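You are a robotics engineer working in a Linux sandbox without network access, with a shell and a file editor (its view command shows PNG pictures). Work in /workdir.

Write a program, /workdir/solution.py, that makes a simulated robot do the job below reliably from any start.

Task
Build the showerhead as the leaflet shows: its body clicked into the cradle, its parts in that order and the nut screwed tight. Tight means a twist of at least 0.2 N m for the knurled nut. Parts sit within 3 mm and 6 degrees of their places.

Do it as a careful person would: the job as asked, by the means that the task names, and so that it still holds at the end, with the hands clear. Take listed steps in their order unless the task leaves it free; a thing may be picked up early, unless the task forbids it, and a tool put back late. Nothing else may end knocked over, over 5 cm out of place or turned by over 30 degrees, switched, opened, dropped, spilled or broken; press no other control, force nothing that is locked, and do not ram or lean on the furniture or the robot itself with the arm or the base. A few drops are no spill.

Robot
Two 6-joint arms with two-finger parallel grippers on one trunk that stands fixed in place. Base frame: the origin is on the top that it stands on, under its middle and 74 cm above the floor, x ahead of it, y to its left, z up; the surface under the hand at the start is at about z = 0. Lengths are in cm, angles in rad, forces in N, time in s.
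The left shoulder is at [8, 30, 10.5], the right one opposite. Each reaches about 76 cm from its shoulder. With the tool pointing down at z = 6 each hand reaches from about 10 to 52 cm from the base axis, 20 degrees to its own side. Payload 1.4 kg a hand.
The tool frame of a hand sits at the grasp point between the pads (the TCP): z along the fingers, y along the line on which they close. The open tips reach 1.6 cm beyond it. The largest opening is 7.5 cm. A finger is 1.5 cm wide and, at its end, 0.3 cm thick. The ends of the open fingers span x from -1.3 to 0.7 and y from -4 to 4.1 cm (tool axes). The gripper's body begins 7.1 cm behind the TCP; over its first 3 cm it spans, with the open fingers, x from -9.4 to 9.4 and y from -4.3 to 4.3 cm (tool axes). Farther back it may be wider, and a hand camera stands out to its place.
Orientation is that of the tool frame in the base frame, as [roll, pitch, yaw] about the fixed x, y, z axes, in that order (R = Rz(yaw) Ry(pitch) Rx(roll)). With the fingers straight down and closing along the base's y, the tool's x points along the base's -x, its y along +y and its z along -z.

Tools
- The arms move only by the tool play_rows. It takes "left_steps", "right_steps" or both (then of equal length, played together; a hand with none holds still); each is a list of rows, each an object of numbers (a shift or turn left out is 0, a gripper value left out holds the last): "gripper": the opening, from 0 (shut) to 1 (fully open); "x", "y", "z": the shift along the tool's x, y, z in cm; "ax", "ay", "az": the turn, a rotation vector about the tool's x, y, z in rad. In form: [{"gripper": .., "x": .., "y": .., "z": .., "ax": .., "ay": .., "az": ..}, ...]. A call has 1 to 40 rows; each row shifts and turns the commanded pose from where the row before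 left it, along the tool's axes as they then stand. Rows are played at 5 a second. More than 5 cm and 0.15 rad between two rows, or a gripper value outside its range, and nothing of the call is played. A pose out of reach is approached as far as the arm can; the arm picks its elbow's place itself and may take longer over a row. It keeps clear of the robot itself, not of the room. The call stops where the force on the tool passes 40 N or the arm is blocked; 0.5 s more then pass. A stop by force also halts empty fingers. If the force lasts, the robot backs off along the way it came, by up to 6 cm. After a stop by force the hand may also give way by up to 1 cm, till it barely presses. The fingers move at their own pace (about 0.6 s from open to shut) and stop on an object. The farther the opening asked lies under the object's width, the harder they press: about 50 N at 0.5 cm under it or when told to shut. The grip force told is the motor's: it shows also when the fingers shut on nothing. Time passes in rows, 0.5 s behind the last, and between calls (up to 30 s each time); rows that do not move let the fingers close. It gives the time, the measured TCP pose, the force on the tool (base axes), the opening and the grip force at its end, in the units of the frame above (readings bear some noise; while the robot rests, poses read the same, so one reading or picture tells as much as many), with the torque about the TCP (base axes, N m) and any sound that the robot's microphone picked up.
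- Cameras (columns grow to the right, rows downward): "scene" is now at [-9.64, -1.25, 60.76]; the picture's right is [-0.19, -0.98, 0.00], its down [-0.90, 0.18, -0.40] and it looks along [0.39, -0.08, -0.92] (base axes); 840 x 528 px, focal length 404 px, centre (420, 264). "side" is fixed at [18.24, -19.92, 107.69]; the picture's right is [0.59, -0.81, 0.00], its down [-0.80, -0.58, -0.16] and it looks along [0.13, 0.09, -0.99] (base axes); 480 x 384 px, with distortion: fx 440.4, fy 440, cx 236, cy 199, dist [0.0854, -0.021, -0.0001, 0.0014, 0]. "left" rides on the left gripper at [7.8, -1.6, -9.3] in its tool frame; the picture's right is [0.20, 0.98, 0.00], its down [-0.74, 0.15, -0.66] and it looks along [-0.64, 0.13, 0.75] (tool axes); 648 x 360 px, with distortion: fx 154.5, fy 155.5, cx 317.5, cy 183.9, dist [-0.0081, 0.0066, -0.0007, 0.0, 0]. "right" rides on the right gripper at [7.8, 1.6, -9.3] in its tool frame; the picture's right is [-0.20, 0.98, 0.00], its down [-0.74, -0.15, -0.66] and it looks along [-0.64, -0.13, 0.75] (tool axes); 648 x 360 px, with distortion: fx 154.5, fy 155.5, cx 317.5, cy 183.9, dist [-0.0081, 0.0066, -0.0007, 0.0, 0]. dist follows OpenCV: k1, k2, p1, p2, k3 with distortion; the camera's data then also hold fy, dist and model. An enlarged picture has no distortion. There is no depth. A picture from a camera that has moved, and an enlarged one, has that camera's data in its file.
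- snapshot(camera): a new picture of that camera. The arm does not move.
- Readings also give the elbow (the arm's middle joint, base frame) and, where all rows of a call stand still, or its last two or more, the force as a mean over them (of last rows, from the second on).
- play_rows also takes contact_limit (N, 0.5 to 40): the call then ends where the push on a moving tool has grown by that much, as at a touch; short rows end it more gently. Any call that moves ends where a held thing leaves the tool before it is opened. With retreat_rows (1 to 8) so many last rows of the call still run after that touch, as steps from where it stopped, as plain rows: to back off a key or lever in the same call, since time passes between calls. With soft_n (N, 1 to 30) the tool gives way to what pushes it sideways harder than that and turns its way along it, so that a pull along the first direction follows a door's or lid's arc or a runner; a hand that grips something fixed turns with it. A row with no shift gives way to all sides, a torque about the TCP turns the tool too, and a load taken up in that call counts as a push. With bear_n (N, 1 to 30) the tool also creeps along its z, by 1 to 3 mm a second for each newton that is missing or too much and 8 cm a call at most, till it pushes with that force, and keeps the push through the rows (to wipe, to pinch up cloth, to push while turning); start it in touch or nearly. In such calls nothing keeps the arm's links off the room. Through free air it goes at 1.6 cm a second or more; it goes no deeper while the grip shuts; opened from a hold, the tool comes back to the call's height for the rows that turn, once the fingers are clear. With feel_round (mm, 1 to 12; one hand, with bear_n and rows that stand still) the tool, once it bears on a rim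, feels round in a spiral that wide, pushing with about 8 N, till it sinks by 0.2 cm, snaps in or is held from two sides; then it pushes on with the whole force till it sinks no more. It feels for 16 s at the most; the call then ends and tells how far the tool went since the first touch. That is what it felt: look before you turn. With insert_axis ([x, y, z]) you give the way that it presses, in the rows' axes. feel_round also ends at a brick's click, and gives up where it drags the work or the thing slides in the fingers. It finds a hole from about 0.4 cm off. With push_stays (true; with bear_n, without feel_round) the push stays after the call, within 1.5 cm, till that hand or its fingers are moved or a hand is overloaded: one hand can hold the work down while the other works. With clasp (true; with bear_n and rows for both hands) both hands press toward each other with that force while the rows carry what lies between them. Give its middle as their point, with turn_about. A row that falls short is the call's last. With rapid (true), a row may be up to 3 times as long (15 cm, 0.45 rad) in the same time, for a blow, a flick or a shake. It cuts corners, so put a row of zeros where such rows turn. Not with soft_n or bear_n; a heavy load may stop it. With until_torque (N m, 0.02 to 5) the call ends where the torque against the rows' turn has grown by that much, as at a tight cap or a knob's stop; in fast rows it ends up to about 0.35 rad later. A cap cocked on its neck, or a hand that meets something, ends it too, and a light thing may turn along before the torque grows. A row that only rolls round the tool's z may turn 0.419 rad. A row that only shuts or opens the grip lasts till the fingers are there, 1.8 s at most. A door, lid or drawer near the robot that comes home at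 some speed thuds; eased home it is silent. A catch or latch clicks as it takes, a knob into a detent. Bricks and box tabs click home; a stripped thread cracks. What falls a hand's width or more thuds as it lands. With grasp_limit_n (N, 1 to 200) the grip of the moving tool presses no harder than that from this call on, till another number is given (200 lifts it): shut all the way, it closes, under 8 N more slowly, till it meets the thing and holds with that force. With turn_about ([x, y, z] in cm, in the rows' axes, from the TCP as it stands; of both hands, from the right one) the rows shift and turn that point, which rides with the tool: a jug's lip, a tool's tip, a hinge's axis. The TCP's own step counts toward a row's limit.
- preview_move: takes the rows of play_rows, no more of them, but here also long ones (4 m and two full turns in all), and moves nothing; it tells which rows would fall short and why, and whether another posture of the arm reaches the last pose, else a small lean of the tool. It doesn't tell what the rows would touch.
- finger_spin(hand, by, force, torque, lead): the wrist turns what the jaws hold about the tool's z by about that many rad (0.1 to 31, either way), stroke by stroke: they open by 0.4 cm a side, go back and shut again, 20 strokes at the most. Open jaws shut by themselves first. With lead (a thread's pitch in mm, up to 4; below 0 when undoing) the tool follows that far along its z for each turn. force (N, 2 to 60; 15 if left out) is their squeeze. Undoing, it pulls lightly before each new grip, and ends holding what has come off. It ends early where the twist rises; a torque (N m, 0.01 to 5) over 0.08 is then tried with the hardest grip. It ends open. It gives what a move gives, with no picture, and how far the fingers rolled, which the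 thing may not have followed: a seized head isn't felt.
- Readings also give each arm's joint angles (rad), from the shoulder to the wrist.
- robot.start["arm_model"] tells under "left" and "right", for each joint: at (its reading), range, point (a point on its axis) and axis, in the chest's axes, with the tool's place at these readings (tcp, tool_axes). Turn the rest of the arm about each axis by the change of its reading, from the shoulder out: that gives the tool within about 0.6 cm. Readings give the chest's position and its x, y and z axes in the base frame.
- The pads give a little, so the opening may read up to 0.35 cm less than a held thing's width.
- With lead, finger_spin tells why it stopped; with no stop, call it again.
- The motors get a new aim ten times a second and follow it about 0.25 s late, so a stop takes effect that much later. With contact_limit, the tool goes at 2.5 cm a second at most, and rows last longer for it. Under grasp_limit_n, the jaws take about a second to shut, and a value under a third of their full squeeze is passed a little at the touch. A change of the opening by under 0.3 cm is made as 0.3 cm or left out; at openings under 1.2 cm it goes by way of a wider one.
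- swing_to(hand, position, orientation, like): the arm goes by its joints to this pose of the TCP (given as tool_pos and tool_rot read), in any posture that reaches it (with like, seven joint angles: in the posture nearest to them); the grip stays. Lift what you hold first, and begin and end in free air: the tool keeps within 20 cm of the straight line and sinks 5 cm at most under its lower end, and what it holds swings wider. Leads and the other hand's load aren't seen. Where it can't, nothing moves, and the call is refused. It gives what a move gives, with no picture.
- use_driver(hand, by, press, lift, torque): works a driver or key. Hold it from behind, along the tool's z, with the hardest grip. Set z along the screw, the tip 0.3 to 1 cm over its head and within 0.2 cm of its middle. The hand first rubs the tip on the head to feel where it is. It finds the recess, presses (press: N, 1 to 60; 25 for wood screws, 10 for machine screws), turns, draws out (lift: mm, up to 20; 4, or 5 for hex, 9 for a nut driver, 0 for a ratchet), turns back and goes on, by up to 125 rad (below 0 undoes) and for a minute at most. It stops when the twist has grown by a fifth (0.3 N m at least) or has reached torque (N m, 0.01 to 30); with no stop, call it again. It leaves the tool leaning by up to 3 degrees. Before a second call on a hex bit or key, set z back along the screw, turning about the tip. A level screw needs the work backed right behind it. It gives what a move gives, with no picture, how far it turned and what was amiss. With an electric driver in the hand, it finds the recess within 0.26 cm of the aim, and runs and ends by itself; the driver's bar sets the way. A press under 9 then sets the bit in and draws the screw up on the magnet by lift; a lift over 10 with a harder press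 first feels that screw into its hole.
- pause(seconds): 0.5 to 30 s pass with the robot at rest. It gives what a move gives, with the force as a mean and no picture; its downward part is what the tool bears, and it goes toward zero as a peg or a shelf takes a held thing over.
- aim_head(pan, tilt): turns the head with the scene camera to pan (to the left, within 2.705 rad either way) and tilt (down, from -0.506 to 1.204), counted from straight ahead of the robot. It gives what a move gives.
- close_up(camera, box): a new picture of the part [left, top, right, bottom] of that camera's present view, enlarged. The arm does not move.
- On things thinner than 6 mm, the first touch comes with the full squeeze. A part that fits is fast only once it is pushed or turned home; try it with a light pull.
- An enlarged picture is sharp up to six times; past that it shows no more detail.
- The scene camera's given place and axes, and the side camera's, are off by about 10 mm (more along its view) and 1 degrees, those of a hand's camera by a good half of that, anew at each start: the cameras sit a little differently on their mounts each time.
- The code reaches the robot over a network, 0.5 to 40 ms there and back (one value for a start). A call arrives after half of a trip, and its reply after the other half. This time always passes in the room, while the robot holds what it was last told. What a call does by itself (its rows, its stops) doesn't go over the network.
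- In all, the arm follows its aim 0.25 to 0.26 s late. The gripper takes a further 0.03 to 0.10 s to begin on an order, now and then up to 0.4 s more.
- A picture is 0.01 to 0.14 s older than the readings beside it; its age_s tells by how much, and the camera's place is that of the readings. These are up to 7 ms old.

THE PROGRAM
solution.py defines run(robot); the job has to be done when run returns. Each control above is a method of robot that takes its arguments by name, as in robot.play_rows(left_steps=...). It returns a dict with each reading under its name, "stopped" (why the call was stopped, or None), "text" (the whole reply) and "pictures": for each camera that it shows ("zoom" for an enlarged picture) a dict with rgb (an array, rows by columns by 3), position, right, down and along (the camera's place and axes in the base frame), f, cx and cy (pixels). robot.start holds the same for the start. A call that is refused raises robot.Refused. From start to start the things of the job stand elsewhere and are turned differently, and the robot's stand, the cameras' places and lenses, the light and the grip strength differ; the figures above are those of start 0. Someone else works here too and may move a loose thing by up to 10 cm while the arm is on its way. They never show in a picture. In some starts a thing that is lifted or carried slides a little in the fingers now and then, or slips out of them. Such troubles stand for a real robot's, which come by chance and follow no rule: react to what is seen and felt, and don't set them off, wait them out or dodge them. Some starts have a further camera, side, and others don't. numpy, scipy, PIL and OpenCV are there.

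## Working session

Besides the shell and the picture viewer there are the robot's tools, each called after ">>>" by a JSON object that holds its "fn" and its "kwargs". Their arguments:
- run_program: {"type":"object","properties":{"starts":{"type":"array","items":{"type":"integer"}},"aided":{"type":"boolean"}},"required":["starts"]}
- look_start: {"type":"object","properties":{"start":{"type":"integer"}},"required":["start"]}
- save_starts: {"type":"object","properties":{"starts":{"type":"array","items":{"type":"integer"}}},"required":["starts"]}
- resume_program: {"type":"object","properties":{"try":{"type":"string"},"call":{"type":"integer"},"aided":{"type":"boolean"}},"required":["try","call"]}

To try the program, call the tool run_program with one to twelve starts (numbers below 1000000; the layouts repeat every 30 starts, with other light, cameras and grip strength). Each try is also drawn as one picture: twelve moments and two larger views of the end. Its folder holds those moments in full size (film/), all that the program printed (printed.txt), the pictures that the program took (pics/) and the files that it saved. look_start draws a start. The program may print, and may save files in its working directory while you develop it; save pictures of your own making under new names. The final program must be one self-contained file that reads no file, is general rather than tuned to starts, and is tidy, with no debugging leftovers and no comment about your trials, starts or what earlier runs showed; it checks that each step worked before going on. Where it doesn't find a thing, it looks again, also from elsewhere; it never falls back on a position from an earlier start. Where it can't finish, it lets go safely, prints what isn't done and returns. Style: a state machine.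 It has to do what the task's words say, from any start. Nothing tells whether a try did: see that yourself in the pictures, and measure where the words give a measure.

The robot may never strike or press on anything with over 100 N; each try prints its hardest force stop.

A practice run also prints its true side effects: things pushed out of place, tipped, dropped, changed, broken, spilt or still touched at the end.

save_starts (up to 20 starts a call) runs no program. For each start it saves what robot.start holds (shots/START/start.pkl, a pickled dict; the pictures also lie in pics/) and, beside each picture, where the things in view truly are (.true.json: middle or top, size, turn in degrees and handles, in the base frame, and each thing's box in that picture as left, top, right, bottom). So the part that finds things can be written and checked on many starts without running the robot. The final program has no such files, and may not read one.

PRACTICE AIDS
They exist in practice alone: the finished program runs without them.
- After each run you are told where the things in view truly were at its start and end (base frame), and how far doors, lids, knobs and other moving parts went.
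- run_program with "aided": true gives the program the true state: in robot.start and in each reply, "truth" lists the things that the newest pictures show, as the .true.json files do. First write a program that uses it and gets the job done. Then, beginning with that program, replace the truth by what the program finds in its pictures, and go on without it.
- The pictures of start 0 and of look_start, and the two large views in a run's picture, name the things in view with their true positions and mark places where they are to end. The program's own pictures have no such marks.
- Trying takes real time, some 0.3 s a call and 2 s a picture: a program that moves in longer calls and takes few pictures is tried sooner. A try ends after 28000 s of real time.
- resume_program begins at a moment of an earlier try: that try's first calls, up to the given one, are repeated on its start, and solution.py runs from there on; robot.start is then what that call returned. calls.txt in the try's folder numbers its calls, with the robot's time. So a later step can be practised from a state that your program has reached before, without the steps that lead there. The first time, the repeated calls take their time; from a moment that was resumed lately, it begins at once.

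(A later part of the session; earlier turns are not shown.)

>>> {"fn": "resume_program", "kwargs": {"try": "runs/042_start224", "call": 662, "aided": true}}

```text
start 224: the program ran to its end; ended at 667 s after 3 calls; force stops 0; side effects: none; picture: runs/043_start224/film.png
truly, at the start (base frame, cm): mesh strainer middle [9.4, 7.4, 0.4], turned 166.0 degrees; pleated filter middle [9.2, -7.2, 0.5], turned -59.0 degrees; bead cartridge middle [19.8, 16.5, 0.5], turned -141.0 degrees; spray rotor middle [18.3, -28.3, 0.4], turned -38.0 degrees; spindle seal middle [50.6, -22.2, 0.4], turned -148.0 degrees; spray plate middle [50.7, -36.3, 0.8], turned 177.0 degrees; showerhead body middle [26.2, -44.3, 3.5], turned 170.0 degrees; knurled nut middle [42.7, -9.2, 0.7], turned 73.0 degrees; showerhead leaflet middle [65.0, -8.4, 13.3], turned -91.0 degrees
truly, at the end (base frame, cm): mesh strainer middle [31.0, -12.0, 2.3], turned -161.0 degrees; pleated filter middle [31.0, -12.0, 3.2], turned -48.0 degrees; bead cartridge middle [30.9, -12.0, 4.2], turned -175.0 degrees; spray rotor middle [31.0, -12.0, 5.1], turned 109.0 degrees; spindle seal middle [31.0, -12.0, 6.2], turned -112.0 degrees; spray plate middle [50.7, -36.3, 0.8], turned 177.0 degrees; showerhead body middle [31.0, -19.6, 4.7], turned -90.0 degrees; knurled nut middle [42.7, -9.2, 0.7], turned 73.0 degrees; showerhead leaflet middle [65.0, -8.4, 13.3], turned -91.0 degrees
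start {'name': 'mesh strainer', 'centre': [31.0, -12.0, 2.3], 'size': [5.8, 5.8, 0.8], 'yaw': -161.0, 'tilt': 0, 'foot_top_z': [1.9, 2.7]}
start {'name': 'pleated filter', 'centre': [31.0, -12.0, 3.2], 'size': [5.8, 5.8, 1.0], 'yaw': -48.0, 'tilt': 0, 'foot_top_z': [2.7, 3.7]}
start {'name': 'bead cartridge', 'centre': [30.9, -12.0, 4.2], 'size': [5.8, 5.8, 1.0], 'yaw': -175.0, 'tilt': 0, 'foot_top_z': [3.7, 4.7]}
start {'name': 'spray rotor', 'centre': [31.0, -12.0, 5.1], 'size': [5.6, 5.6, 0.8], 'yaw': 109.0, 'tilt': 0, 'foot_top_z': [4.7, 5.5]}
start {'name': 'spindle seal', 'centre': [31.0, -12.0, 6.2], 'size': [1.8, 1.8, 0.8], 'yaw': -112.0, 'tilt': 17, 'foot_top_z': [5.4, 6.9]}
start {'name': 'spray plate', 'centre': [50.7, -36.3, 0.8], 'size': [8.7, 8.7, 1.6], 'yaw': 177.0, 'tilt': 0, 'foot_top_z': [0.0, 1.6]}
start {'name': 'showerhead body', 'centre': [31.0, -19.6, 4.7], 'size': [24.6, 9.4, 7.0], 'yaw': -90.0, 'tilt': 0, 'foot_top_z': [1.2, 8.2]}
start {'name': 'knurled nut', 'centre': [42.7, -9.2, 0.7], 'size': [2.8, 2.8, 1.4], 'yaw': 73.0, 'tilt': 0, 'foot_top_z': [0.0, 1.5]}
start {'name': 'showerhead leaflet', 'centre': [65.0, -8.4, 13.3], 'size': [42.0, 19.3, 26.5], 'yaw': -91.0, 'tilt': 0, 'foot_top_z': [0.0, 26.5]}
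right {'name': 'spray rotor', 'centre': [31.0, -12.0, 5.1], 'size': [5.6, 5.6, 0.8], 'yaw': 109.0, 'tilt': 0, 'foot_top_z': [4.7, 5.5]}
right {'name': 'spindle seal', 'centre': [31.0, -12.0, 6.2], 'size': [1.8, 1.8, 0.8], 'yaw': -112.0, 'tilt': 17, 'foot_top_z': [5.4, 6.9]}
right {'name': 'spray plate', 'centre': [50.7, -36.3, 0.8], 'size': [8.7, 8.7, 1.6], 'yaw': 177.0, 'tilt': 0, 'foot_top_z': [0.0, 1.6]}
left {'name': 'spray rotor', 'centre': [31.0, -12.0, 5.1], 'size': [5.6, 5.6, 0.8], 'yaw': 109.0, 'tilt': 0, 'foot_top_z': [4.7, 5.5]}
left {'name': 'spindle seal', 'centre': [31.0, -12.0, 6.2], 'size': [1.8, 1.8, 0.8], 'yaw': -112.0, 'tilt': 17, 'foot_top_z': [5.4, 6.9]}
left {'name': 'spray plate', 'centre': [50.7, -36.3, 0.8], 'size': [8.7, 8.7, 1.6], 'yaw': 177.0, 'tilt': 0, 'foot_top_z': [0.0, 1.6]}
scene {'name': 'spray rotor', 'centre': [31.0, -12.0, 5.1], 'size': [5.6, 5.6, 0.8], 'yaw': 109.0, 'tilt': 0, 'foot_top_z': [4.7, 5.5]}
scene {'name': 'spindle seal', 'centre': [31.0, -12.0, 6.2], 'size': [1.8, 1.8, 0.8], 'yaw': -112.0, 'tilt': 17, 'foot_top_z': [5.4, 6.9]}
scene {'name': 'spray plate', 'centre': [50.7, -36.3, 0.8], 'size': [8.7, 8.7, 1.6], 'yaw': 177.0, 'tilt': 0, 'foot_top_z': [0.0, 1.6]}
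```

```bash
cd /workdir; cat > solution.py <<'E'
def show(tag, r):
    for t in r.get("truth", []) or []:
        if any(k in t["name"] for k in ("seal", "plate", "nut")):
            print(tag, t)

def run(robot):
    show("start", robot.start)
    for cam in ("right", "left", "scene", "side"):
        try:
            show(cam, robot.snapshot(camera=cam))
        except robot.Refused as e:
            print(cam, "refused")
    for pan, tilt in ((-0.3, 1.0), (0.0, 0.9), (-0.6, 1.1)):
        robot.aim_head(pan=pan, tilt=tilt)
        show(f"scene {pan}", robot.snapshot(camera="scene"))
E
```

```text
(no output)
```

>>> {"fn": "resume_program", "kwargs": {"try": "runs/042_start224", "call": 732, "aided": true}}

```text
start 224: the program ran to its end; ended at 738 s after 10 calls; force stops 0; side effects: none; picture: runs/044_start224/film.png
truly, at the start (base frame, cm): mesh strainer middle [9.4, 7.4, 0.4], turned 166.0 degrees; pleated filter middle [9.2, -7.2, 0.5], turned -59.0 degrees; bead cartridge middle [19.8, 16.5, 0.5], turned -141.0 degrees; spray rotor middle [18.3, -28.3, 0.4], turned -38.0 degrees; spindle seal middle [50.6, -22.2, 0.4], turned -148.0 degrees; spray plate middle [50.7, -36.3, 0.8], turned 177.0 degrees; showerhead body middle [26.2, -44.3, 3.5], turned 170.0 degrees; knurled nut middle [42.7, -9.2, 0.7], turned 73.0 degrees; showerhead leaflet middle [65.0, -8.4, 13.3], turned -91.0 degrees
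truly, at the end (base frame, cm): spray plate middle [31.0, -12.0, 6.5], turned -136.0 degrees; showerhead body middle [31.0, -19.6, 4.7], turned -90.0 degrees; knurled nut middle [42.7, -9.2, 0.7], turned 73.0 degrees; showerhead leaflet middle [65.0, -8.4, 13.3], turned -91.0 degrees
t': 1, 'foot_top_z': [5.6, 6.4]}
start {'name': 'spray plate', 'centre': [31.0, -12.0, 6.5], 'size': [8.7, 8.7, 1.6], 'yaw': -136.0, 'tilt': 0, 'foot_top_z': [5.7, 7.3]}
start {'name': 'knurled nut', 'centre': [42.7, -9.2, 0.7], 'size': [2.8, 2.8, 1.4], 'yaw': 73.0, 'tilt': 0, 'foot_top_z': [0.0, 1.5]}
right {'name': 'spindle seal', 'centre': [31.0, -11.9, 6.0], 'size': [1.8, 1.8, 0.8], 'yaw': -113.0, 'tilt': 1, 'foot_top_z': [5.6, 6.4]}
right {'name': 'spray plate', 'centre': [31.0, -12.0, 6.5], 'size': [8.7, 8.7, 1.6], 'yaw': -136.0, 'tilt': 0, 'foot_top_z': [5.7, 7.3]}
right {'name': 'knurled nut', 'centre': [42.7, -9.2, 0.7], 'size': [2.8, 2.8, 1.4], 'yaw': 73.0, 'tilt': 0, 'foot_top_z': [0.0, 1.5]}
left {'name': 'spindle seal', 'centre': [31.0, -11.9, 6.0], 'size': [1.8, 1.8, 0.8], 'yaw': -113.0, 'tilt': 1, 'foot_top_z': [5.6, 6.4]}
left {'name': 'spray plate', 'centre': [31.0, -12.0, 6.5], 'size': [8.7, 8.7, 1.6], 'yaw': -136.0, 'tilt': 0, 'foot_top_z': [5.7, 7.3]}
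left {'name': 'knurled nut', 'centre': [42.7, -9.2, 0.7], 'size': [2.8, 2.8, 1.4], 'yaw': 73.0, 'tilt': 0, 'foot_top_z': [0.0, 1.5]}
scene {'name': 'spray plate', 'centre': [31.0, -12.0, 6.5], 'size': [8.7, 8.7, 1.6], 'yaw': -136.0, 'tilt': 0, 'foot_top_z': [5.7, 7.3]}
scene {'name': 'knurled nut', 'centre': [42.7, -9.2, 0.7], 'size': [2.8, 2.8, 1.4], 'yaw': 73.0, 'tilt': 0, 'foot_top_z': [0.0, 1.5]}
side {'name': 'spray plate', 'centre': [31.0, -12.0, 6.5], 'size': [8.7, 8.7, 1.6], 'yaw': -136.0, 'tilt': 0, 'foot_top_z': [5.7, 7.3]}
side {'name': 'knurled nut', 'centre': [42.7, -9.2, 0.7], 'size': [2.8, 2.8, 1.4], 'yaw': 73.0, 'tilt': 0, 'foot_top_z': [0.0, 1.5]}
scene -0.3 {'name': 'spray plate', 'centre': [31.0, -12.0, 6.5], 'size': [8.7, 8.7, 1.6], 'yaw': -136.0, 'tilt': 0, 'foot_top_z': [5.7, 7.3]}
scene -0.3 {'name': 'knurled nut', 'centre': [42.7, -9.2, 0.7], 'size': [2.8, 2.8, 1.4], 'yaw': 73.0, 'tilt': 0, 'foot_top_z': [0.0, 1.5]}
scene 0.0 {'name': 'spray plate', 'centre': [31.0, -12.0, 6.5], 'size': [8.7, 8.7, 1.6], 'yaw': -136.0, 'tilt': 0, 'foot_top_z': [5.7, 7.3]}
scene 0.0 {'name': 'knurled nut', 'centre': [42.7, -9.2, 0.7], 'size': [2.8, 2.8, 1.4], 'yaw': 73.0, 'tilt': 0, 'foot_top_z': [0.0, 1.5]}
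scene -0.6 {'name': 'spray plate', 'centre': [31.0, -12.0, 6.5], 'size': [8.7, 8.7, 1.6], 'yaw': -136.0, 'tilt': 0, 'foot_top_z': [5.7, 7.3]}
scene -0.6 {'name': 'knurled nut', 'centre': [42.7, -9.2, 0.7], 'size': [2.8, 2.8, 1.4], 'yaw': 73.0, 'tilt': 0, 'foot_top_z': [0.0, 1.5]}
```

```bash
cd /workdir; cp solution.py dev/probe_seal.py; cp tmp/solution_final_041.py solution.py; md5sum solution.py; cat dev/audit.py; cat dev/x2.py | head -120; grep -h -i "seal" runs/040_start66/printed.txt | cut -c1-220 | head -40
```

```text
cf5c9cc242610034a469945cb443c4b6  solution.py
import sys,glob,pickle,re,numpy as np,collections
for run in sorted(glob.glob('/workdir/runs/%03d_*'%int(sys.argv[1]))):
    log=pickle.load(open(run+'/log.pkl','rb'))
    heard=collections.Counter(l[:40] for e in log for l in e[2].get('text','').split('\n') if l.startswith('heard'))
    F=max((np.linalg.norm(e[2][h+'_force']),i) for i,e in enumerate(log) for h in ('left','right') if h+'_force' in e[2])
    tw=[re.search(r'turn ([\d.]+) twist ([-\d.]+)',l).groups() for l in open(run+'/say.txt') if 'twist' in l]
    print(run[18:],'F %.0f@%d'%F,'last',tw[-3:],dict(heard))
JOB=None
def peek():
    """fresh truth from the head, wherever it looks"""
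    if REC.truth: JOB.rig.call('close_up',camera=JOB.arm.hand,box=[0,0,648,360])
for _n in State:
    if _n is not State.DONE:
        def _w(n):
            old=getattr(Job,n)
            def new(self):
                say('==',n[3:].upper(),self.part.name)
                try: return old(self)
                except Setback as e: say('!! SETBACK',e); raise
                except Exception: say('!! ERROR',traceback.format_exc()); raise
            setattr(Job,n,new)
        _w('on_'+_n.name.lower())
_fit=View.fit
def _f(self,thing,guess,spread,reach,frame=None):
    r=_fit(self,thing,guess,spread,reach,frame); VIEWS[-1].setdefault('fits',[]).append((thing.name,guess,r.pose,r.share,spread,reach,frame)); return r
View.fit=_f
def _grip(r,self):
    P=self.part_pose(); g=apply(inv(self.arm.pose),P[:3,3])
    say('  grip',np.array([f[3] for f in VIEWS[-1]['fits']]),'w',self.arm.opening,'in tool',g,'lean %.1f'%np.degrees(lean(P)),versus(self.part,P))
spy(Job,'regard_grip',_grip)
spy(Job,'true_up',lambda r,self:say('  trueup %.2f'%VIEWS[-1]['fits'][-1][3],apply(inv(self.cradle)@self.hold.place,[0,0,8])-[0,0,8]))
spy(Job,'take_up',lambda r,self,h,d:say('  hold',h.arm.hand,'cost %.1f'%h.cost,'tilt %.2f'%np.arctan2(-h.grip[2,0],-h.grip[2,2]),h.arm.true_inverse(h.tool(5))))
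def _settle(r,self,T,tol=.06,tries=9):
    e=self.offset(T)[0]
    if norm(e[:3])>tol or norm(e[3:])>.02: say('  settle left',e[:3],'%.3f'%norm(e[3:]))
spy(Arm,'settle',_settle)
spy(Arm,'bear',lambda r,self,T,F:say('  bear',F,'h %.2f'%JOB.height(),'xy',apply(inv(JOB.hold.place),JOB.part_pose()[:3,3])[:2],'F',self.reply[self.hand+'_force'],[l for l in self.reply['text'].split('\n') if l.startswith('heard')] or ''))
def _line(r,self,T,step=.8,turn_step=.08,**k):
    if turn_step==.12 and (self.twist>.2 or abs(JOB.turned%3)<.2): say('  turn %.1f'%JOB.turned,'twist',self.twist,'lag %.0f'%((self.aim-self.angles)[5]*1e3),'w',self.opening,'h %.2f'%JOB.height())
spy(Arm,'line',_line)
spy(Room,'route',lambda r,self,arm,*a,**k:len(r)>1 and say('  route',arm.hand,[tuple(arm.forward(x)[:3,3].round().astype(int).tolist()) for x in r]))
def _learn(r,self,view,fit,cradle):
    if len(self.sightings)==9: say('  calib',self.name,np.array([norm(s.misfit(self.pose_at(*s.state,self.arm.errors),cradle)) for s in self.sightings]).round(1),((self.arm.errors-self.arm.PRIOR)/self.arm.SPREAD).round(1))
spy(HandCamera,'learn',_learn)
_next=Job.next_part
def _np(self):
    peek(); say('  DONE',self.part.name,versus(self.part,self.cradle@shift(z=self.part.seat)))
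    st={k:v for k,v in dict(places={k.name:v for k,v in self.room.places.items()},walls=[(w.normals,w.offsets) for w in self.room.walls],bench=self.room.bench,cells=self.survey.cells,seat=self.survey.head.seat,errors=[a.errors for a in self.rig.arms],mounts=[self.cameras[a].mount for a in self.rig.arms],gains=[self.cameras[a].gains for a in self.rig.arms]+[self.survey.head.gains]).items()}
    pickle.dump(st,open('state_%s.pkl'%self.part.name,'wb')); return _next(self)
Job.next_part=_np
spy(Survey,'reach',lambda r,self,arm,a:r or say('  !! no reach',arm.hand,a))
spy(Survey,'calibrate',lambda r,self,c:say('  calibrated',c.name,r,len(c.sightings)))
spy(Survey,'peer',lambda r,self,c,p,n:say('  !! peered',c.name,p.name,p in self.room.places))
spy(Job,'spindle_shows_through',lambda r,self,v:say('  through',r))
_rs=Job.regard_small
def _rs2(self,view,pads):
    P=self.part_pose()
    try: _rs(self,view,pads)
    finally: say('  probe',(VIEWS[-1]['fits'][-1][2]-P)[:3,3]@pads[:3,:3],self.first_look)
Job.regard_small=_rs2
def go(robot):
    global JOB
    JOB=Job(robot); JOB.run()
spy(Job,'seal_rings_spindle',lambda r,self:say('  RINGS',r,'%.2f'%VIEWS[-1]['fits'][-1][3]))
_call0=Rig.call
def _call1(self,name,**k):
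    r=_call0(self,name,**k)
    if 'as far as the arm can' in r['text']: say('  !! SHORT',[l for l in r['text'].split('\n') if 'as far as' in l])
    return r
Rig.call=_call1
spy(Job,'within_reach',lambda r,self:r or say('  !! barred'))
spy(Arm,'permitted',lambda r,self,c:r or say('  !! not permitted',self.hand,len(c)))
```

```bash
cd /workdir; ls src dev; sed -n '1660,1876p' solution.py
```

```text
dev:
audit.py
bias.py
bias2.py
cal1.py
cal2.py
cal3.py
cal4.py
cal5.py
cal6.py
col.py
cpics.py
dims.py
dims2.py
dl.py
drift.py
e1.py
e10.py
e11.py
e12.py
e13.py
e14.py
e15.py
e2.py
e3.py
e4.py
e5.py
e6.py
e7.py
e8.py
e9.py
ed.py
ex1.py
ex2.py
ex3.py
ex4.py
ex5.py
ex6.py
ex7.py
ex8.py
exam.py
expo.py
fing.py
fits.py
fr.py
fr2.py
fr3.py
fr4.py
fric.py
fric2.py
geo.py
hooks.py
hv.py
jerr.py
kin0.py
lag.py
lib.py
load1.py
m0.py
mk.py
mont.py
moved.py
pr.sh
pr2.sh
probe.py
probe_seal.py
pv.py
pv2.py
pv3.py
rect.py
rs.py
sealstat.py
self2.py
self3.py
shape.py
shape2.py
shape3.py
sheet.py
show.py
slide.py
stiff.py
stiff2.py
sv.py
sy.sh
t1.py
t10.py
t11.py
t12.py
t13.py
t14.py
t15.py
t16.py
t17.py
t18.py
t19.py
t2.py
t20.py
t21.py
t22.py
t3.py
t4.py
t5.py
t6.py
t7.py
t8.py
t9.py
vis0.py
world.py
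x1.py
x2.py
x3.py
x4.py
x5.py
x6.py
x7.py

src:
00_head.py
10_geometry.py
20_kinematics.py
30_things.py
40_vision.py
50_room.py
60_arm.py
65_cameras.py
70_survey.py
75_holds.py
80_job.py


# ----------------------------------------------------------------- the job

class State(Enum):
    SURVEY = auto()  # find the cradle, the leaflet's stand and the wall
    CALIBRATE = auto()  # learn each arm's errors from views of the cradle
    LOCATE = auto()  # find the next part
    CHOOSE = auto()  # choose an arm and a grip for it
    FETCH = auto()  # draw the body nearer if it lies out of reach
    PICK = auto()
    SET_DOWN = auto()  # put it on the bench, to take it anew
    SEAT = auto()  # lower the body between the cradle's pegs
    CLICK = auto()  # press it in
    THREAD = auto()  # put a part on the spindle
    PRESS = auto()  # press it home and feel its height
    START_NUT = auto()  # get the nut's thread to catch
    SCREW = auto()
    RECOVER = auto()
    FINISH = auto()
    DONE = auto()


class Job:
    """The state machine. Each state's method does its step, checks it and names the next state."""

    ROUNDS = 12  # times that a state may be entered for one part
    HARDEST_PUSH = 32  # N
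    NUT_START, NUT_LEAD, FIRST_TURN = 8.0, 0.0175, 1.2  # height of its foot, cm to the radian, rad
    TIGHT = 0.32  # N m beyond the twist that the free nut and the wrist's friction take

    def __init__(self, robot):
        self.rig = Rig(robot)
        self.room = Room(self.rig.arms)
        self.survey, self.holds = Survey(self.rig, self.room), Holds(self.room)
        self.cameras = {}
        self.todo = list(STEPS)
        self.hold = self.spot = self.first_look = None
        self.held = self.threaded = False
        self.turned = 0.0
        self.visits = Counter()

    def run(self):
        state = State.SURVEY
        while state is not State.DONE:
            self.visits[self.part, state] += 1
            if self.visits[self.part, state] > self.ROUNDS:
                state = State.FINISH
            try:
                self.mind_clutter()
                state = getattr(self, "on_" + state.name.lower())()
            except FAULTS as fault:
                print(f"{self.part.name}, {state.name.lower()}: {fault}")
                state = State.RECOVER

    @property
    def part(self):
        return self.todo[0] if self.todo else NUT

    @property
    def arm(self):
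        return self.hold.arm

    @property
    def camera(self):
        return self.cameras[self.arm]

    @property
    def cradle(self):
        return self.room.places[CRADLE]

    # Helpers

    def mind_clutter(self):
        """Tells the room how high a loose part can stand."""
        tallest = BODY if self.part is BODY and not self.held else PLATE
        self.room.clutter = tallest.height + (0.1 if self.survey.fallen is None else 3.0)

    def take_up(self, hold, doing):
        """Goes on with this hold; the arm that worked before makes way."""
        if not np.isfinite(hold.cost):
            raise Setback(f"no arm can {doing}")
        if self.hold and self.arm is not hold.arm:
            self.survey.park(self.arm)
        self.hold = hold

    def go(self, tool):
        load = [placed(inv(self.hold.grip), balls) for balls in balls_of(self.part)] if self.held else []
        self.arm.travel(self.room.route(self.arm, self.arm.true_inverse(tool), load))

    def within_reach(self):
        """Whether the arm can get to the hold, with a little room to spare."""
        arm, hold = self.arm, self.hold
        spare = 0.4 / self.visits[self.part, State.CHOOSE]
        around = arm.true_inverse(pose(p=ring(spare, count=4)) @ hold.tool())
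        around = around[arm.room(around) > 0.03]
        with suppress(Setback):
            way = self.room.route(arm, arm.true_inverse(hold.tool(lift_of(self.part))))
            return arm.permitted(way) and arm.permitted(np.r_[way, around])
        return False

    def part_pose(self):
        """Where the held part is, or the point that the fingers are meant for."""
        return self.arm.pose @ inv(self.hold.grip)

    def height(self):
        return apply(inv(self.hold.place), self.part_pose()[:3, 3])[2]

    def fingers_full(self):
        return -0.6 < self.arm.opening - self.part.width < 0.3 and self.arm.squeeze > 0.7

    def regard_grip(self):
        """Checks that the part is in the fingers and measures how it sits there."""
        part = self.part
        if not self.fingers_full():
            raise Setback("the fingers do not hold it")
        view = self.camera.look_round(self.part_pose(), part.radius + 1.5, part.height)
        (self.regard_small if part in (SEAL, NUT) else self.regard_large)(view, self.arm.pose @ pose(p=PAD))
        return view

    def regard_large(self, view, pads):
        """A large outline tells the whole pose, even after a slide or a swing about the pads."""
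        fit = view.fit(self.part, self.part_pose(), (0.08, 0.08, 0.05, 0.01, 0.03, 0), 0.3, pads)
        for drop, swing in itertools.product((0, self.part.pad / 4), (0, 0.25, -0.25)):
            slid = view.fit(self.part, pads @ pose(ry(swing)) @ inv(pads) @ self.part_pose() @ shift(z=-drop),
                            (0.4, 0.1, 0.3, 0.02, 0.12, 0), 0.7, pads)
            if slid.share > fit.share + 0.12:
                fit = slid
        if fit.share > 0.4:
            self.hold.grip = inv(fit.pose) @ self.arm.pose

    def regard_small(self, view, pads):
        """A small, half hidden outline tells only the shift between the pads, and whether it has slid."""
        fit = view.fit(self.part, self.part_pose(), (0.25, 0.1, 0, 0, 0, 0), 0.45, pads)
        along, across, _ = (fit.pose - self.part_pose())[:3, 3] @ pads[:3, :3]
        if self.first_look is None and fit.share > 0.45:
            self.first_look = along
        if self.first_look is not None:
            if fit.share < 0.25 or abs(along - self.first_look) > 0.25:
                raise Setback("it has slid in the fingers")
            self.hold.grip = self.hold.grip @ shift(y=-across)

    def true_up(self):
        """Shifts the hold's place to where the hand camera has the cradle from here."""
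        hidden = [(BODY, self.room.places.get(BODY)), (self.part, self.part_pose() if self.held else None)]
        seen = self.camera.cradle_here(
            self.cradle, [placed(T, balls) for part, T in hidden if T is not None for balls in balls_of(part)])
        self.hold.place = seen @ flat(0, 0, heading(inv(seen) @ self.hold.place))

    def line_up(self, above, height):
        """Carries the held part over the cradle and centres it at a height."""
        costs, frames = self.holds.at_work(self.arm, self.part, [self.hold.grip])
        if not np.isfinite(costs[0]):
            return False
        self.hold.place = frames[0]
        self.go(self.hold.tool(above))
        self.regard_grip()
        self.true_up()
        self.arm.line(self.hold.tool(height + 0.4), 0.4)
        for tolerance in (0.1, 0.05):
            self.arm.settle(self.hold.tool(height), tolerance)
            self.regard_grip()
            self.true_up()
        self.arm.settle(self.hold.tool(height), 0.06)
        return True

    def push_down(self, most, home):
        """Pushes harder for as long as nothing gives, till home(height) tells that the part is
        there. Gives the last height, less what the push bends the arm."""
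        force = 4
        for _ in range(20):
            before = self.height()
            self.arm.bear(self.hold.tool(), force)
            height = self.height() + 0.009 * (force - 4)
            force += 4 * (before - self.height() < 0.2)
            if home(height) or force > most:
                break
        return height

    def let_go(self, gap, rise_to):
        self.arm.relax()
        self.arm.grip(self.part.width + gap)
        self.held = False
        self.arm.rise(rise_to - self.height())

    def reach_over(self, hold, doing, opening, height):
        """Brings an empty hand over the spindle."""
        self.take_up(hold, doing)
        self.arm.grip(opening)
        self.go(hold.tool(height))
        self.true_up()

    def spindle_shows_through(self, view):
        """Whether the spindle's tip stands free in the seal, behind the seal's near wall."""
        seal = self.part_pose()[:3, 3]
        wall = seal + 0.85 * unit((view.camera[:3, 3] - seal) * (1, 1, 0)) + np.outer((0.25, 0.4, 0.55), UP)
        tip = apply(self.hold.place, ring(0.15, SPINDLE_TIP))
        return min(view.tinted(tip, "wood", 1).mean(), view.tinted(wall, "dark", 1).mean()) > 0.3

    def seal_rings_spindle(self):
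        """Whether the seal shows in its place; if it lay beside the spindle, it would feel the same."""
        place = self.hold.place @ shift(z=SEAL.seat)
        view = self.camera.look_round(place, 3.0, SEAL.height)
        return view.fit(SEAL, place, (0.15, 0.15, 0.1, 0, 0, 0), 0.4).share > 0.25

    def fitting(self):
        """The state that puts the held part in."""
        return {BODY: State.SEAT, NUT: State.START_NUT}.get(self.part, State.THREAD)

    def next_part(self):
        self.todo.pop(0)
        self.threaded, self.survey.fallen = False, None
        self.holds.mishaps.clear()
        return State.LOCATE if self.todo else State.FINISH

    # States
```

```bash
cd /workdir; grep -h "DONE seal" runs/0[23]*/say.txt runs/040*/say.txt 2>/dev/null | wc -l; grep -H "DONE seal" runs/03*/say.txt runs/040*/say.txt | sed 's/runs.//; s/.say.txt//' | cut -c1-150 | tail -90; grep -n "def versus" -A14 dev/*.py | head -30
```

```text
42
031_start34:[540 646]   DONE seal [ 30.99 -12.     5.5 ] err [-0.11  0.    0.1 ] tilt 17
031_start36:[511 626]   DONE seal [31.02  2.9   5.5 ] err [ 0.02 -0.1   0.  ]
031_start40:[515 646]   DONE seal [31.08  7.91  5.5 ] err [ 0.08 -0.09  0.  ]
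031_start43:[650 758]   DONE seal [42.13 -8.88  5.5 ] err [0.13 0.12 0.  ]
031_start44:[574 688]   DONE seal [ 31.07 -11.86   5.5 ] err [0.07 0.04 0.1 ] tilt 16
031_start47:[609 690]   DONE seal [31.23 28.24  5.5 ] err [0.23 0.24 0.  ]
031_start49:[510 626]   DONE seal [31.27 -1.93  5.5 ] err [ 0.27 -0.03  0.1 ] tilt 19
031_start54:[580 694]   DONE seal [ 37.6  -15.02   5.5 ] err [ 0.1  -0.22  0.  ] tilt 9
031_start56:[759 969]   DONE seal [42.26 -8.9   5.5 ] err [0.26 0.1  0.  ]
031_start60:[710 969]   DONE seal [23.33 -0.76  5.5 ] err [ 0.03 -0.06  0.  ] tilt 2
034_start52:[1092 1192]   DONE seal [31.11  7.92  5.5 ] err [ 0.11 -0.08  0.  ] tilt 2
039_start106:[660 687]   DONE seal [ 37.72 -14.84   5.5 ] err [0.32 0.06 0.  ]
039_start33:[651 712]   DONE seal [26.1  -6.88  5.5 ] err [0.1  0.22 0.  ]
039_start58:[653 704]   DONE seal [31.13 -1.83  5.5 ] err [0.23 0.17 0.  ]
039_start61:[655 690]   DONE seal [30.95  8.04  5.5 ] err [-0.05  0.04  0.  ]
039_start69:[648 678]   DONE seal [31.24 -7.01  5.5 ] err [ 0.24 -0.01  0.  ]
039_start73:[681 741]   DONE seal [42.5  -9.15  5.5 ] err [ 0.6  -0.15  0.  ]
039_start74:[666 675]   DONE seal [ 31.24 -11.95   5.5 ] err [0.24 0.05 0.  ]
039_start76:[654 680]   DONE seal [ 37.51 -14.79   5.5 ] err [0.11 0.11 0.  ]
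039_start85:[684 726]   DONE seal [26.   -2.08  5.5 ] err [-0.   -0.08  0.  ]
039_start86:[753 775]   DONE seal [42.53 -9.11  5.5 ] err [ 0.53 -0.01  0.  ] tilt 18
039_start89:[671 714]   DONE seal [26.03 -7.09  5.5 ] err [ 0.03 -0.09  0.  ]
039_start90:[647 728]   DONE seal [23.5  -0.68  5.5 ] err [0.2  0.12 0.  ]
040_start62:[676 710]   DONE seal [ 31.26 -11.88   5.5 ] err [0.26 0.12 0.  ]
040_start63:[651 710]   DONE seal [26.09 -7.12  5.5 ] err [ 0.09 -0.12  0.  ]
040_start64:[786 838]   DONE seal [ 31.31 -11.97   5.5 ] err [0.21 0.03 0.  ] tilt 19
040_start65:[732 807]   DONE seal [ 31.21 -12.13   5.5 ] err [ 0.31 -0.13  0.  ]
040_start66:[642 689]   DONE seal [31.21  2.94  5.5 ] err [ 0.21 -0.16  0.  ]
040_start67:[610 677]   DONE seal [31.   -1.85  5.5 ] err [-0.    0.15  0.  ]
040_start68:[654 711]   DONE seal [ 37.53 -14.66   5.5 ] err [0.13 0.24 0.  ]
040_start70:[608 658]   DONE seal [30.94  8.05  5.5 ] err [-0.06  0.05  0.  ]
040_start71:[614 687]   DONE seal [31.21 18.07  5.5 ] err [ 0.21 -0.03  0.  ]
040_start77:[1189 981]   DONE seal [31.15 28.18  5.5 ] err [0.15 0.18 0.  ]
040_start83:[638 706]   DONE seal [30.97 -2.01  5.5 ] err [-0.03 -0.01  0.  ]
040_start87:[648 669]   DONE seal [31.03 -7.14  5.5 ] err [ 0.03 -0.14  0.  ]
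dev/hooks.py:25:def versus(part,T):
dev/hooks.py-26-    P=true_pose_of(part)
dev/hooks.py-27-    if P is None: return '%s'%T[:3,3]
dev/hooks.py-28-    return '%s err %s'%(T[:3,3],T[:3,3]-P[:3,3])+(' yaw %.1f'%np.degrees(wrap(heading(T)-heading(P))) if part is BODY else '')+(' tilt %s'%REC.truth[part.name].get('tilt') if REC.truth[part.name].get('tilt') else '')
dev/hooks.py-29-def spy(cls,name,after):
dev/hooks.py-30-    old=getattr(cls,name)
dev/hooks.py-31-    def new(*a,**k):
dev/hooks.py-32-        r=old(*a,**k); after(r,*a,**k); return r
dev/hooks.py-33-    setattr(cls,name,new)
dev/hooks.py-34-def _look(v,cam,*a,**k):
dev/hooks.py-35-    VIEWS.append(dict(call=len(REC.log)-1,cam=cam.name,camera=v.camera,gains=cam.gains,open=np.packbits(v.open>.5),shape=v.open.shape,truth=REC.log[-1][2].get('truth'))); v.call=len(REC.log)-1
dev/hooks.py-36-spy(Camera,'look',_look)
dev/hooks.py-37-def _examine(r,self,camera,part,guess): say('  examine',camera.name,part.name,'%.2f'%r[0],versus(part,r[1]))
dev/hooks.py-38-spy(Survey,'examine',_examine)
dev/hooks.py-39-spy(Survey,'aim_handle',lambda r,self,camera,T,span:say('  handle',camera.name,'%.2f'%r[0],versus(BODY,r[1])))
```

```bash
cd /workdir; grep -n "def presser" -B1 -A32 solution.py; grep -n "PRESS_OPENING" solution.py; grep -n "def at_work" -A42 solution.py; grep -n "    def fit(" -A62 solution.py; grep -n "def bear" -A22 solution.py
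```

```text
1637-
1638:    def presser(self, part, present):
1639-        """The best way to put the fingertips on a part on the spindle; rather with the present arm."""
1640-        grips, top, holds = np.array([fingertips(tilt) for tilt in TILTS]), part.seat + part.height, []
1641-        for arm in self.arms:
1642-            costs, frames = self.table(arm, part, grips, self.room.places[CRADLE],
1643-                                       [shift(z=z) for z in (SPINDLE_TIP + 1.8, 6.5, top)], PRESS_OPENING)
1644-            costs += 2 * (arm is not present)
1645-            holds.append(Hold(costs.min(), arm, grips[costs.argmin()], frames[costs.argmin()]))
1646-        return min(holds, key=lambda hold: hold.cost)
1647-
1648-    def screwer(self):
1649-        """The best hold for the nut, framed at the start of a stroke, and the stroke's length."""
1650-        frames, best = self.room.places[CRADLE] @ pose(rz(TURNS)), (Hold(np.inf, None, None, None), 0)
1651-        stations = np.array([shift(z=z) for z in (NUT.seat, SPINDLE_TIP + 1.0)])
1652-        for arm, tilt in itertools.product(self.arms, TILTS):
1653-            grip = grip_of(NUT, tilt)
1654-            costs = self.costs(arm, frames[:, None] @ stations @ grip, open_for(NUT), [NUT])
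1655-            for steps in range(3, 16):
1656-                worst = np.max([np.roll(costs, back) for back in range(steps + 1)], 0) + 40 / steps + 8 * abs(tilt)
1657-                if worst.min() < best[0].cost:
1658-                    best = Hold(worst.min(), arm, grip, frames[worst.argmin()]), TURNS[steps]
1659-        return best
1660-
1661-
1662-# ----------------------------------------------------------------- the job
1663-
1664-class State(Enum):
1665-    SURVEY = auto()  # find the cradle, the leaflet's stand and the wall
1666-    CALIBRATE = auto()  # learn each arm's errors from views of the cradle
1667-    LOCATE = auto()  # find the next part
1668-    CHOOSE = auto()  # choose an arm and a grip for it
1669-    FETCH = auto()  # draw the body nearer if it lies out of reach
1670-    PICK = auto()
1464:PRESS_OPENING, HOOK_OPENING = 1.3, 4.4
1643:                                       [shift(z=z) for z in (SPINDLE_TIP + 1.8, 6.5, top)], PRESS_OPENING)
2029:        self.reach_over(self.holds.presser(self.part, self.arm), "press it", PRESS_OPENING, SPINDLE_TIP + 1.5)
1553:    def at_work(self, arm, part, grips):
1554-        """Here a stretched arm costs more, as it is hard to steer finely."""
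1555-        stations = stations_at_work(part)
1556-        costs, frames = self.table(arm, part, grips, self.room.places[CRADLE], stations, part.width + 0.5)
1557-        bend = np.nan_to_num(arm.bend(arm.true_inverse(frames @ stations[0] @ np.array(grips))))
1558-        return costs + 3 * ramp(bend, 0.9, 0.3), frames
1559-
1560-    def grips(self, part):
1561-        """All grips on a part and what speaks against each: a handle droops least along the
1562-        line on which the fingers close, and is hidden under the hand."""
1563-        if part is BODY:
1564-            grips = np.array([grip_of(part, tilt, turn) for tilt in TILTS for turn in TURNS])
1565-            return grips, grips[:, 0, 0] ** 2 * np.where(grips[:, 0, 0] > 0, 0.6, 1.5)
1566-        return np.array([grip_of(part, tilt) for tilt in TILTS]), 0.0
1567-
1568-    def direct(self, part, place):
1569-        """The best hold that serves both at the part's place and at the cradle."""
1570-        (grips, drawbacks), holds = self.grips(part), []
1571-        for arm in self.arms:
1572-            costs, frames = self.on_bench(arm, part, grips, place)
1573-            costs = costs + drawbacks + self.at_work(arm, part, grips)[0]
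1574-            holds.append(Hold(costs.min(), arm, grips[costs.argmin()], frames[costs.argmin()]))
1575-        return min(holds, key=lambda hold: hold.cost)
1576-
1577-    def free_spots(self, part):
1578-        """Poses on the bench round the cradle where a part can be put down for a moment."""
1579-        cradle = self.room.places[CRADLE]
1580-        solids = self.room.obstacles(None, [part], parked=True) + [Balls(MAST_FOOT)]
1581-        spots = np.array([flat(*apply(cradle, (x, y, 0))[:2], heading(cradle) + turn)
1582-                          for x, y in patch(-22, 35, -19, 19, 4.75)
1583-                          for turn in (TURNS[::4] if part is BODY else [0])])
1584-        balls = placed(spots, np.concatenate(balls_of(part)))
1585-        return spots[(gap_to(solids, balls) > 3.0) & self.room.on_bench(balls[..., :3]).all(1)]
1586-
1587-    def via(self, part, place, takers):
1588-        """The best first hold and spot from which the part can then go in directly.
1589-        takers are (arm, grips, their costs, the part's frames) where it is now."""
1590-        best = Hold(np.inf, None, None, None), None
1591-        spots = self.free_spots(part)
1592-        detours = (norm(spots[:, :3, 3] - place[:3, 3]) + norm(spots[:, :3, 3] - self.room.places[CRADLE][:3, 3])) / 40
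1593-        tried = 0
1594-        for index in detours.argsort():
1595-            options = [(costs + self.on_bench(arm, part, grips, spots[index])[0], arm, grips, frames)
499:    def fit(self, thing, guess, spread, reach, frame=None):
500-        """Fits a thing's outline. spread is the guess's doubt (shift and turn, in frame or
501-        else in the thing's own), reach how far off (cm) the edges are first looked for."""
502-        frame = guess if frame is None else frame
503-        motion, prior = np.zeros(6), np.diag(1 / np.maximum(spread, 1e-5) ** 2)
504-
505-        def moved(x):
506-            return frame @ nudge(x) @ inv(frame) @ guess
507-
508-        for shrink in (1, 0.7, 0.45, 0.3, 0.15, 0.1):
509-            T = moved(motion)
510-            span = np.clip(reach * shrink * self.scale(T[:3, 3]), 2.5, 60)
511-            found = []
512-            for points, along, out, tint in thing.outline(apply(inv(T), self.camera[:3, 3])):
513-                pixels, ahead, outside = (self.project(apply(T, points + 0.01 * d)) for d in (0, along, out))
514-                normals = unit(ahead - pixels)[:, ::-1] * (-1, 1)
515-                normals *= np.sign(((outside - pixels) * normals).sum(1))[:, None]
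516-                found.append((points, pixels, normals, *self._seek_edges(pixels, normals, span, tint)))
517-            points, pixels, normals, offsets, clean = map(np.concatenate, zip(*found))
518-            hit = np.isfinite(offsets)
519-            errors, J = jacobian(lambda x: ((self.project(apply(moved(x), points)) - pixels)
520-                                            * normals).sum(1)[hit] - offsets[hit], motion)
521-            step, tolerance = np.zeros(6), max(0.6, span / 5)
522-            for widen in (3, 2, 1, 1, 1):
523-                misfit = (errors + J @ step) / (tolerance * widen)
524-                weighted = J.T * np.where(clean[hit], 1, 0.4) / (2 * tolerance * (1 + misfit ** 2)) ** 2
525-                step = -np.linalg.solve(weighted @ J + prior, weighted @ errors + prior @ motion)
526-            motion = motion + step
527-        close = abs(errors + J @ step) < max(1.2, 0.04 * self.scale(T[:3, 3]) + 0.001 * self.f)
528-        visible = max((self.sample(self.open, pixels) > 0.99).sum(), 0.3 * len(hit))
529-        return Fit(moved(motion), (close * np.where(clean[hit], 1, 0.7)).sum() / visible, weighted @ J)
530-
531-    def fit_aslant(self, part, guesses):
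532-        """Fits a part that may lie on or against something else."""
533-        top = shift(z=part.profile[-1][1])
534-        leans = [top @ pose(rot(axis)) @ inv(top) for axis in ring(0.3, count=6)]
535-        starts = guesses + [guesses[-1] @ lean for lean in leans]
536-        for reach in (1.5, 0.6):
537-            best = max((self.fit(part, T, [1, 1, 1, 0.15, 0.15, 0], reach, T @ top) for T in starts),
538-                       key=lambda fit: fit.share)
539-            starts = [best.pose]
540-        return best
541-
542-    def marks(self, T):
543-        """How strongly the far half of a disc's face is marked by a mesh, or by a groove in glare."""
544-        ways = ring(1.0, count=48)
545-        ways = ways[ways @ apply(inv(T), self.camera[:3, 3]) < 0]
546-        pixels = self.project(apply(T, np.linspace(1.15, 2.7, 70)[:, None] * ways[:, None] + 0.85 * UP))
547-        grey = self.sample(self.rgb, pixels).mean(-1)
548-        dips = 1 - (grey + 5) / (cv2.morphologyEx(grey, cv2.MORPH_CLOSE, np.ones((1, 11))) + 5)
549-        return np.percentile((dips * self.sample(self.open, pixels)).max(1), 60)
550-
551-    def handle_yaw(self, T, turns):
552-        """The turn about z that lays the body's handle on its bright streak, and the score."""
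553-        start, end, height, radius = BODY.HANDLE
554-        x = np.linspace(start + 2, end - 3, 16)[:, None, None]
555-        scores = []
556-        for turn in turns:
557-            turned = T @ flat(0, 0, turn)
558-            eye = apply(inv(turned), self.camera[:3, 3]) - height * UP
559-            slant = np.arctan2(eye[1], eye[2])
560-            angles = slant / 2 + np.linspace(-0.65, 0.65, 7)
561-            streak = radius * np.c_[0 * angles, np.sin(angles), np.cos(angles)]
1006:    def bear(self, T, force):
1007-        """Pushes straight down with about this force, at the place and turn of pose T."""
1008-        T = shift(z=self.pose[2, 3] - T[2, 3]) @ T
1009-        angles = self.true_inverse(T)
1010-        give = -force / 100 * self.offset(T)[1][2] / self.STIFFNESS
1011-        aim = angles + give + 0.9 * np.clip(give / 0.003, -1, 1) * self.friction(angles)
1012-        count = 1 + int(norm(self.forward(aim)[:3, 3] - self.command[:3, 3]) / 0.35)
1013-        self.play(np.linspace(self.aim, aim, count + 1)[1:], hold=3)
1014-
1015-    def relax(self):
1016-        """Takes off whatever push or twist the arm is giving."""
1017-        self.play([self.angles])
1018-
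1019-    def grip(self, opening, force=200):
1020-        """Opens or shuts the fingers and waits till they stand."""
1021-        rows = [{"gripper": float(np.clip(opening / self.FULL_OPENING, 0, 1))}, {}]
1022-        self.rig.call("play_rows", **{self.hand + "_steps": rows}, grasp_limit_n=force)
1023-        for _ in range(6):
1024-            before = self.opening
1025-            if abs(before - opening) < 0.1:
1026-                break
1027-            self.rig.call("pause", seconds=0.5)
1028-            if abs(self.opening - before) < 0.08:
```

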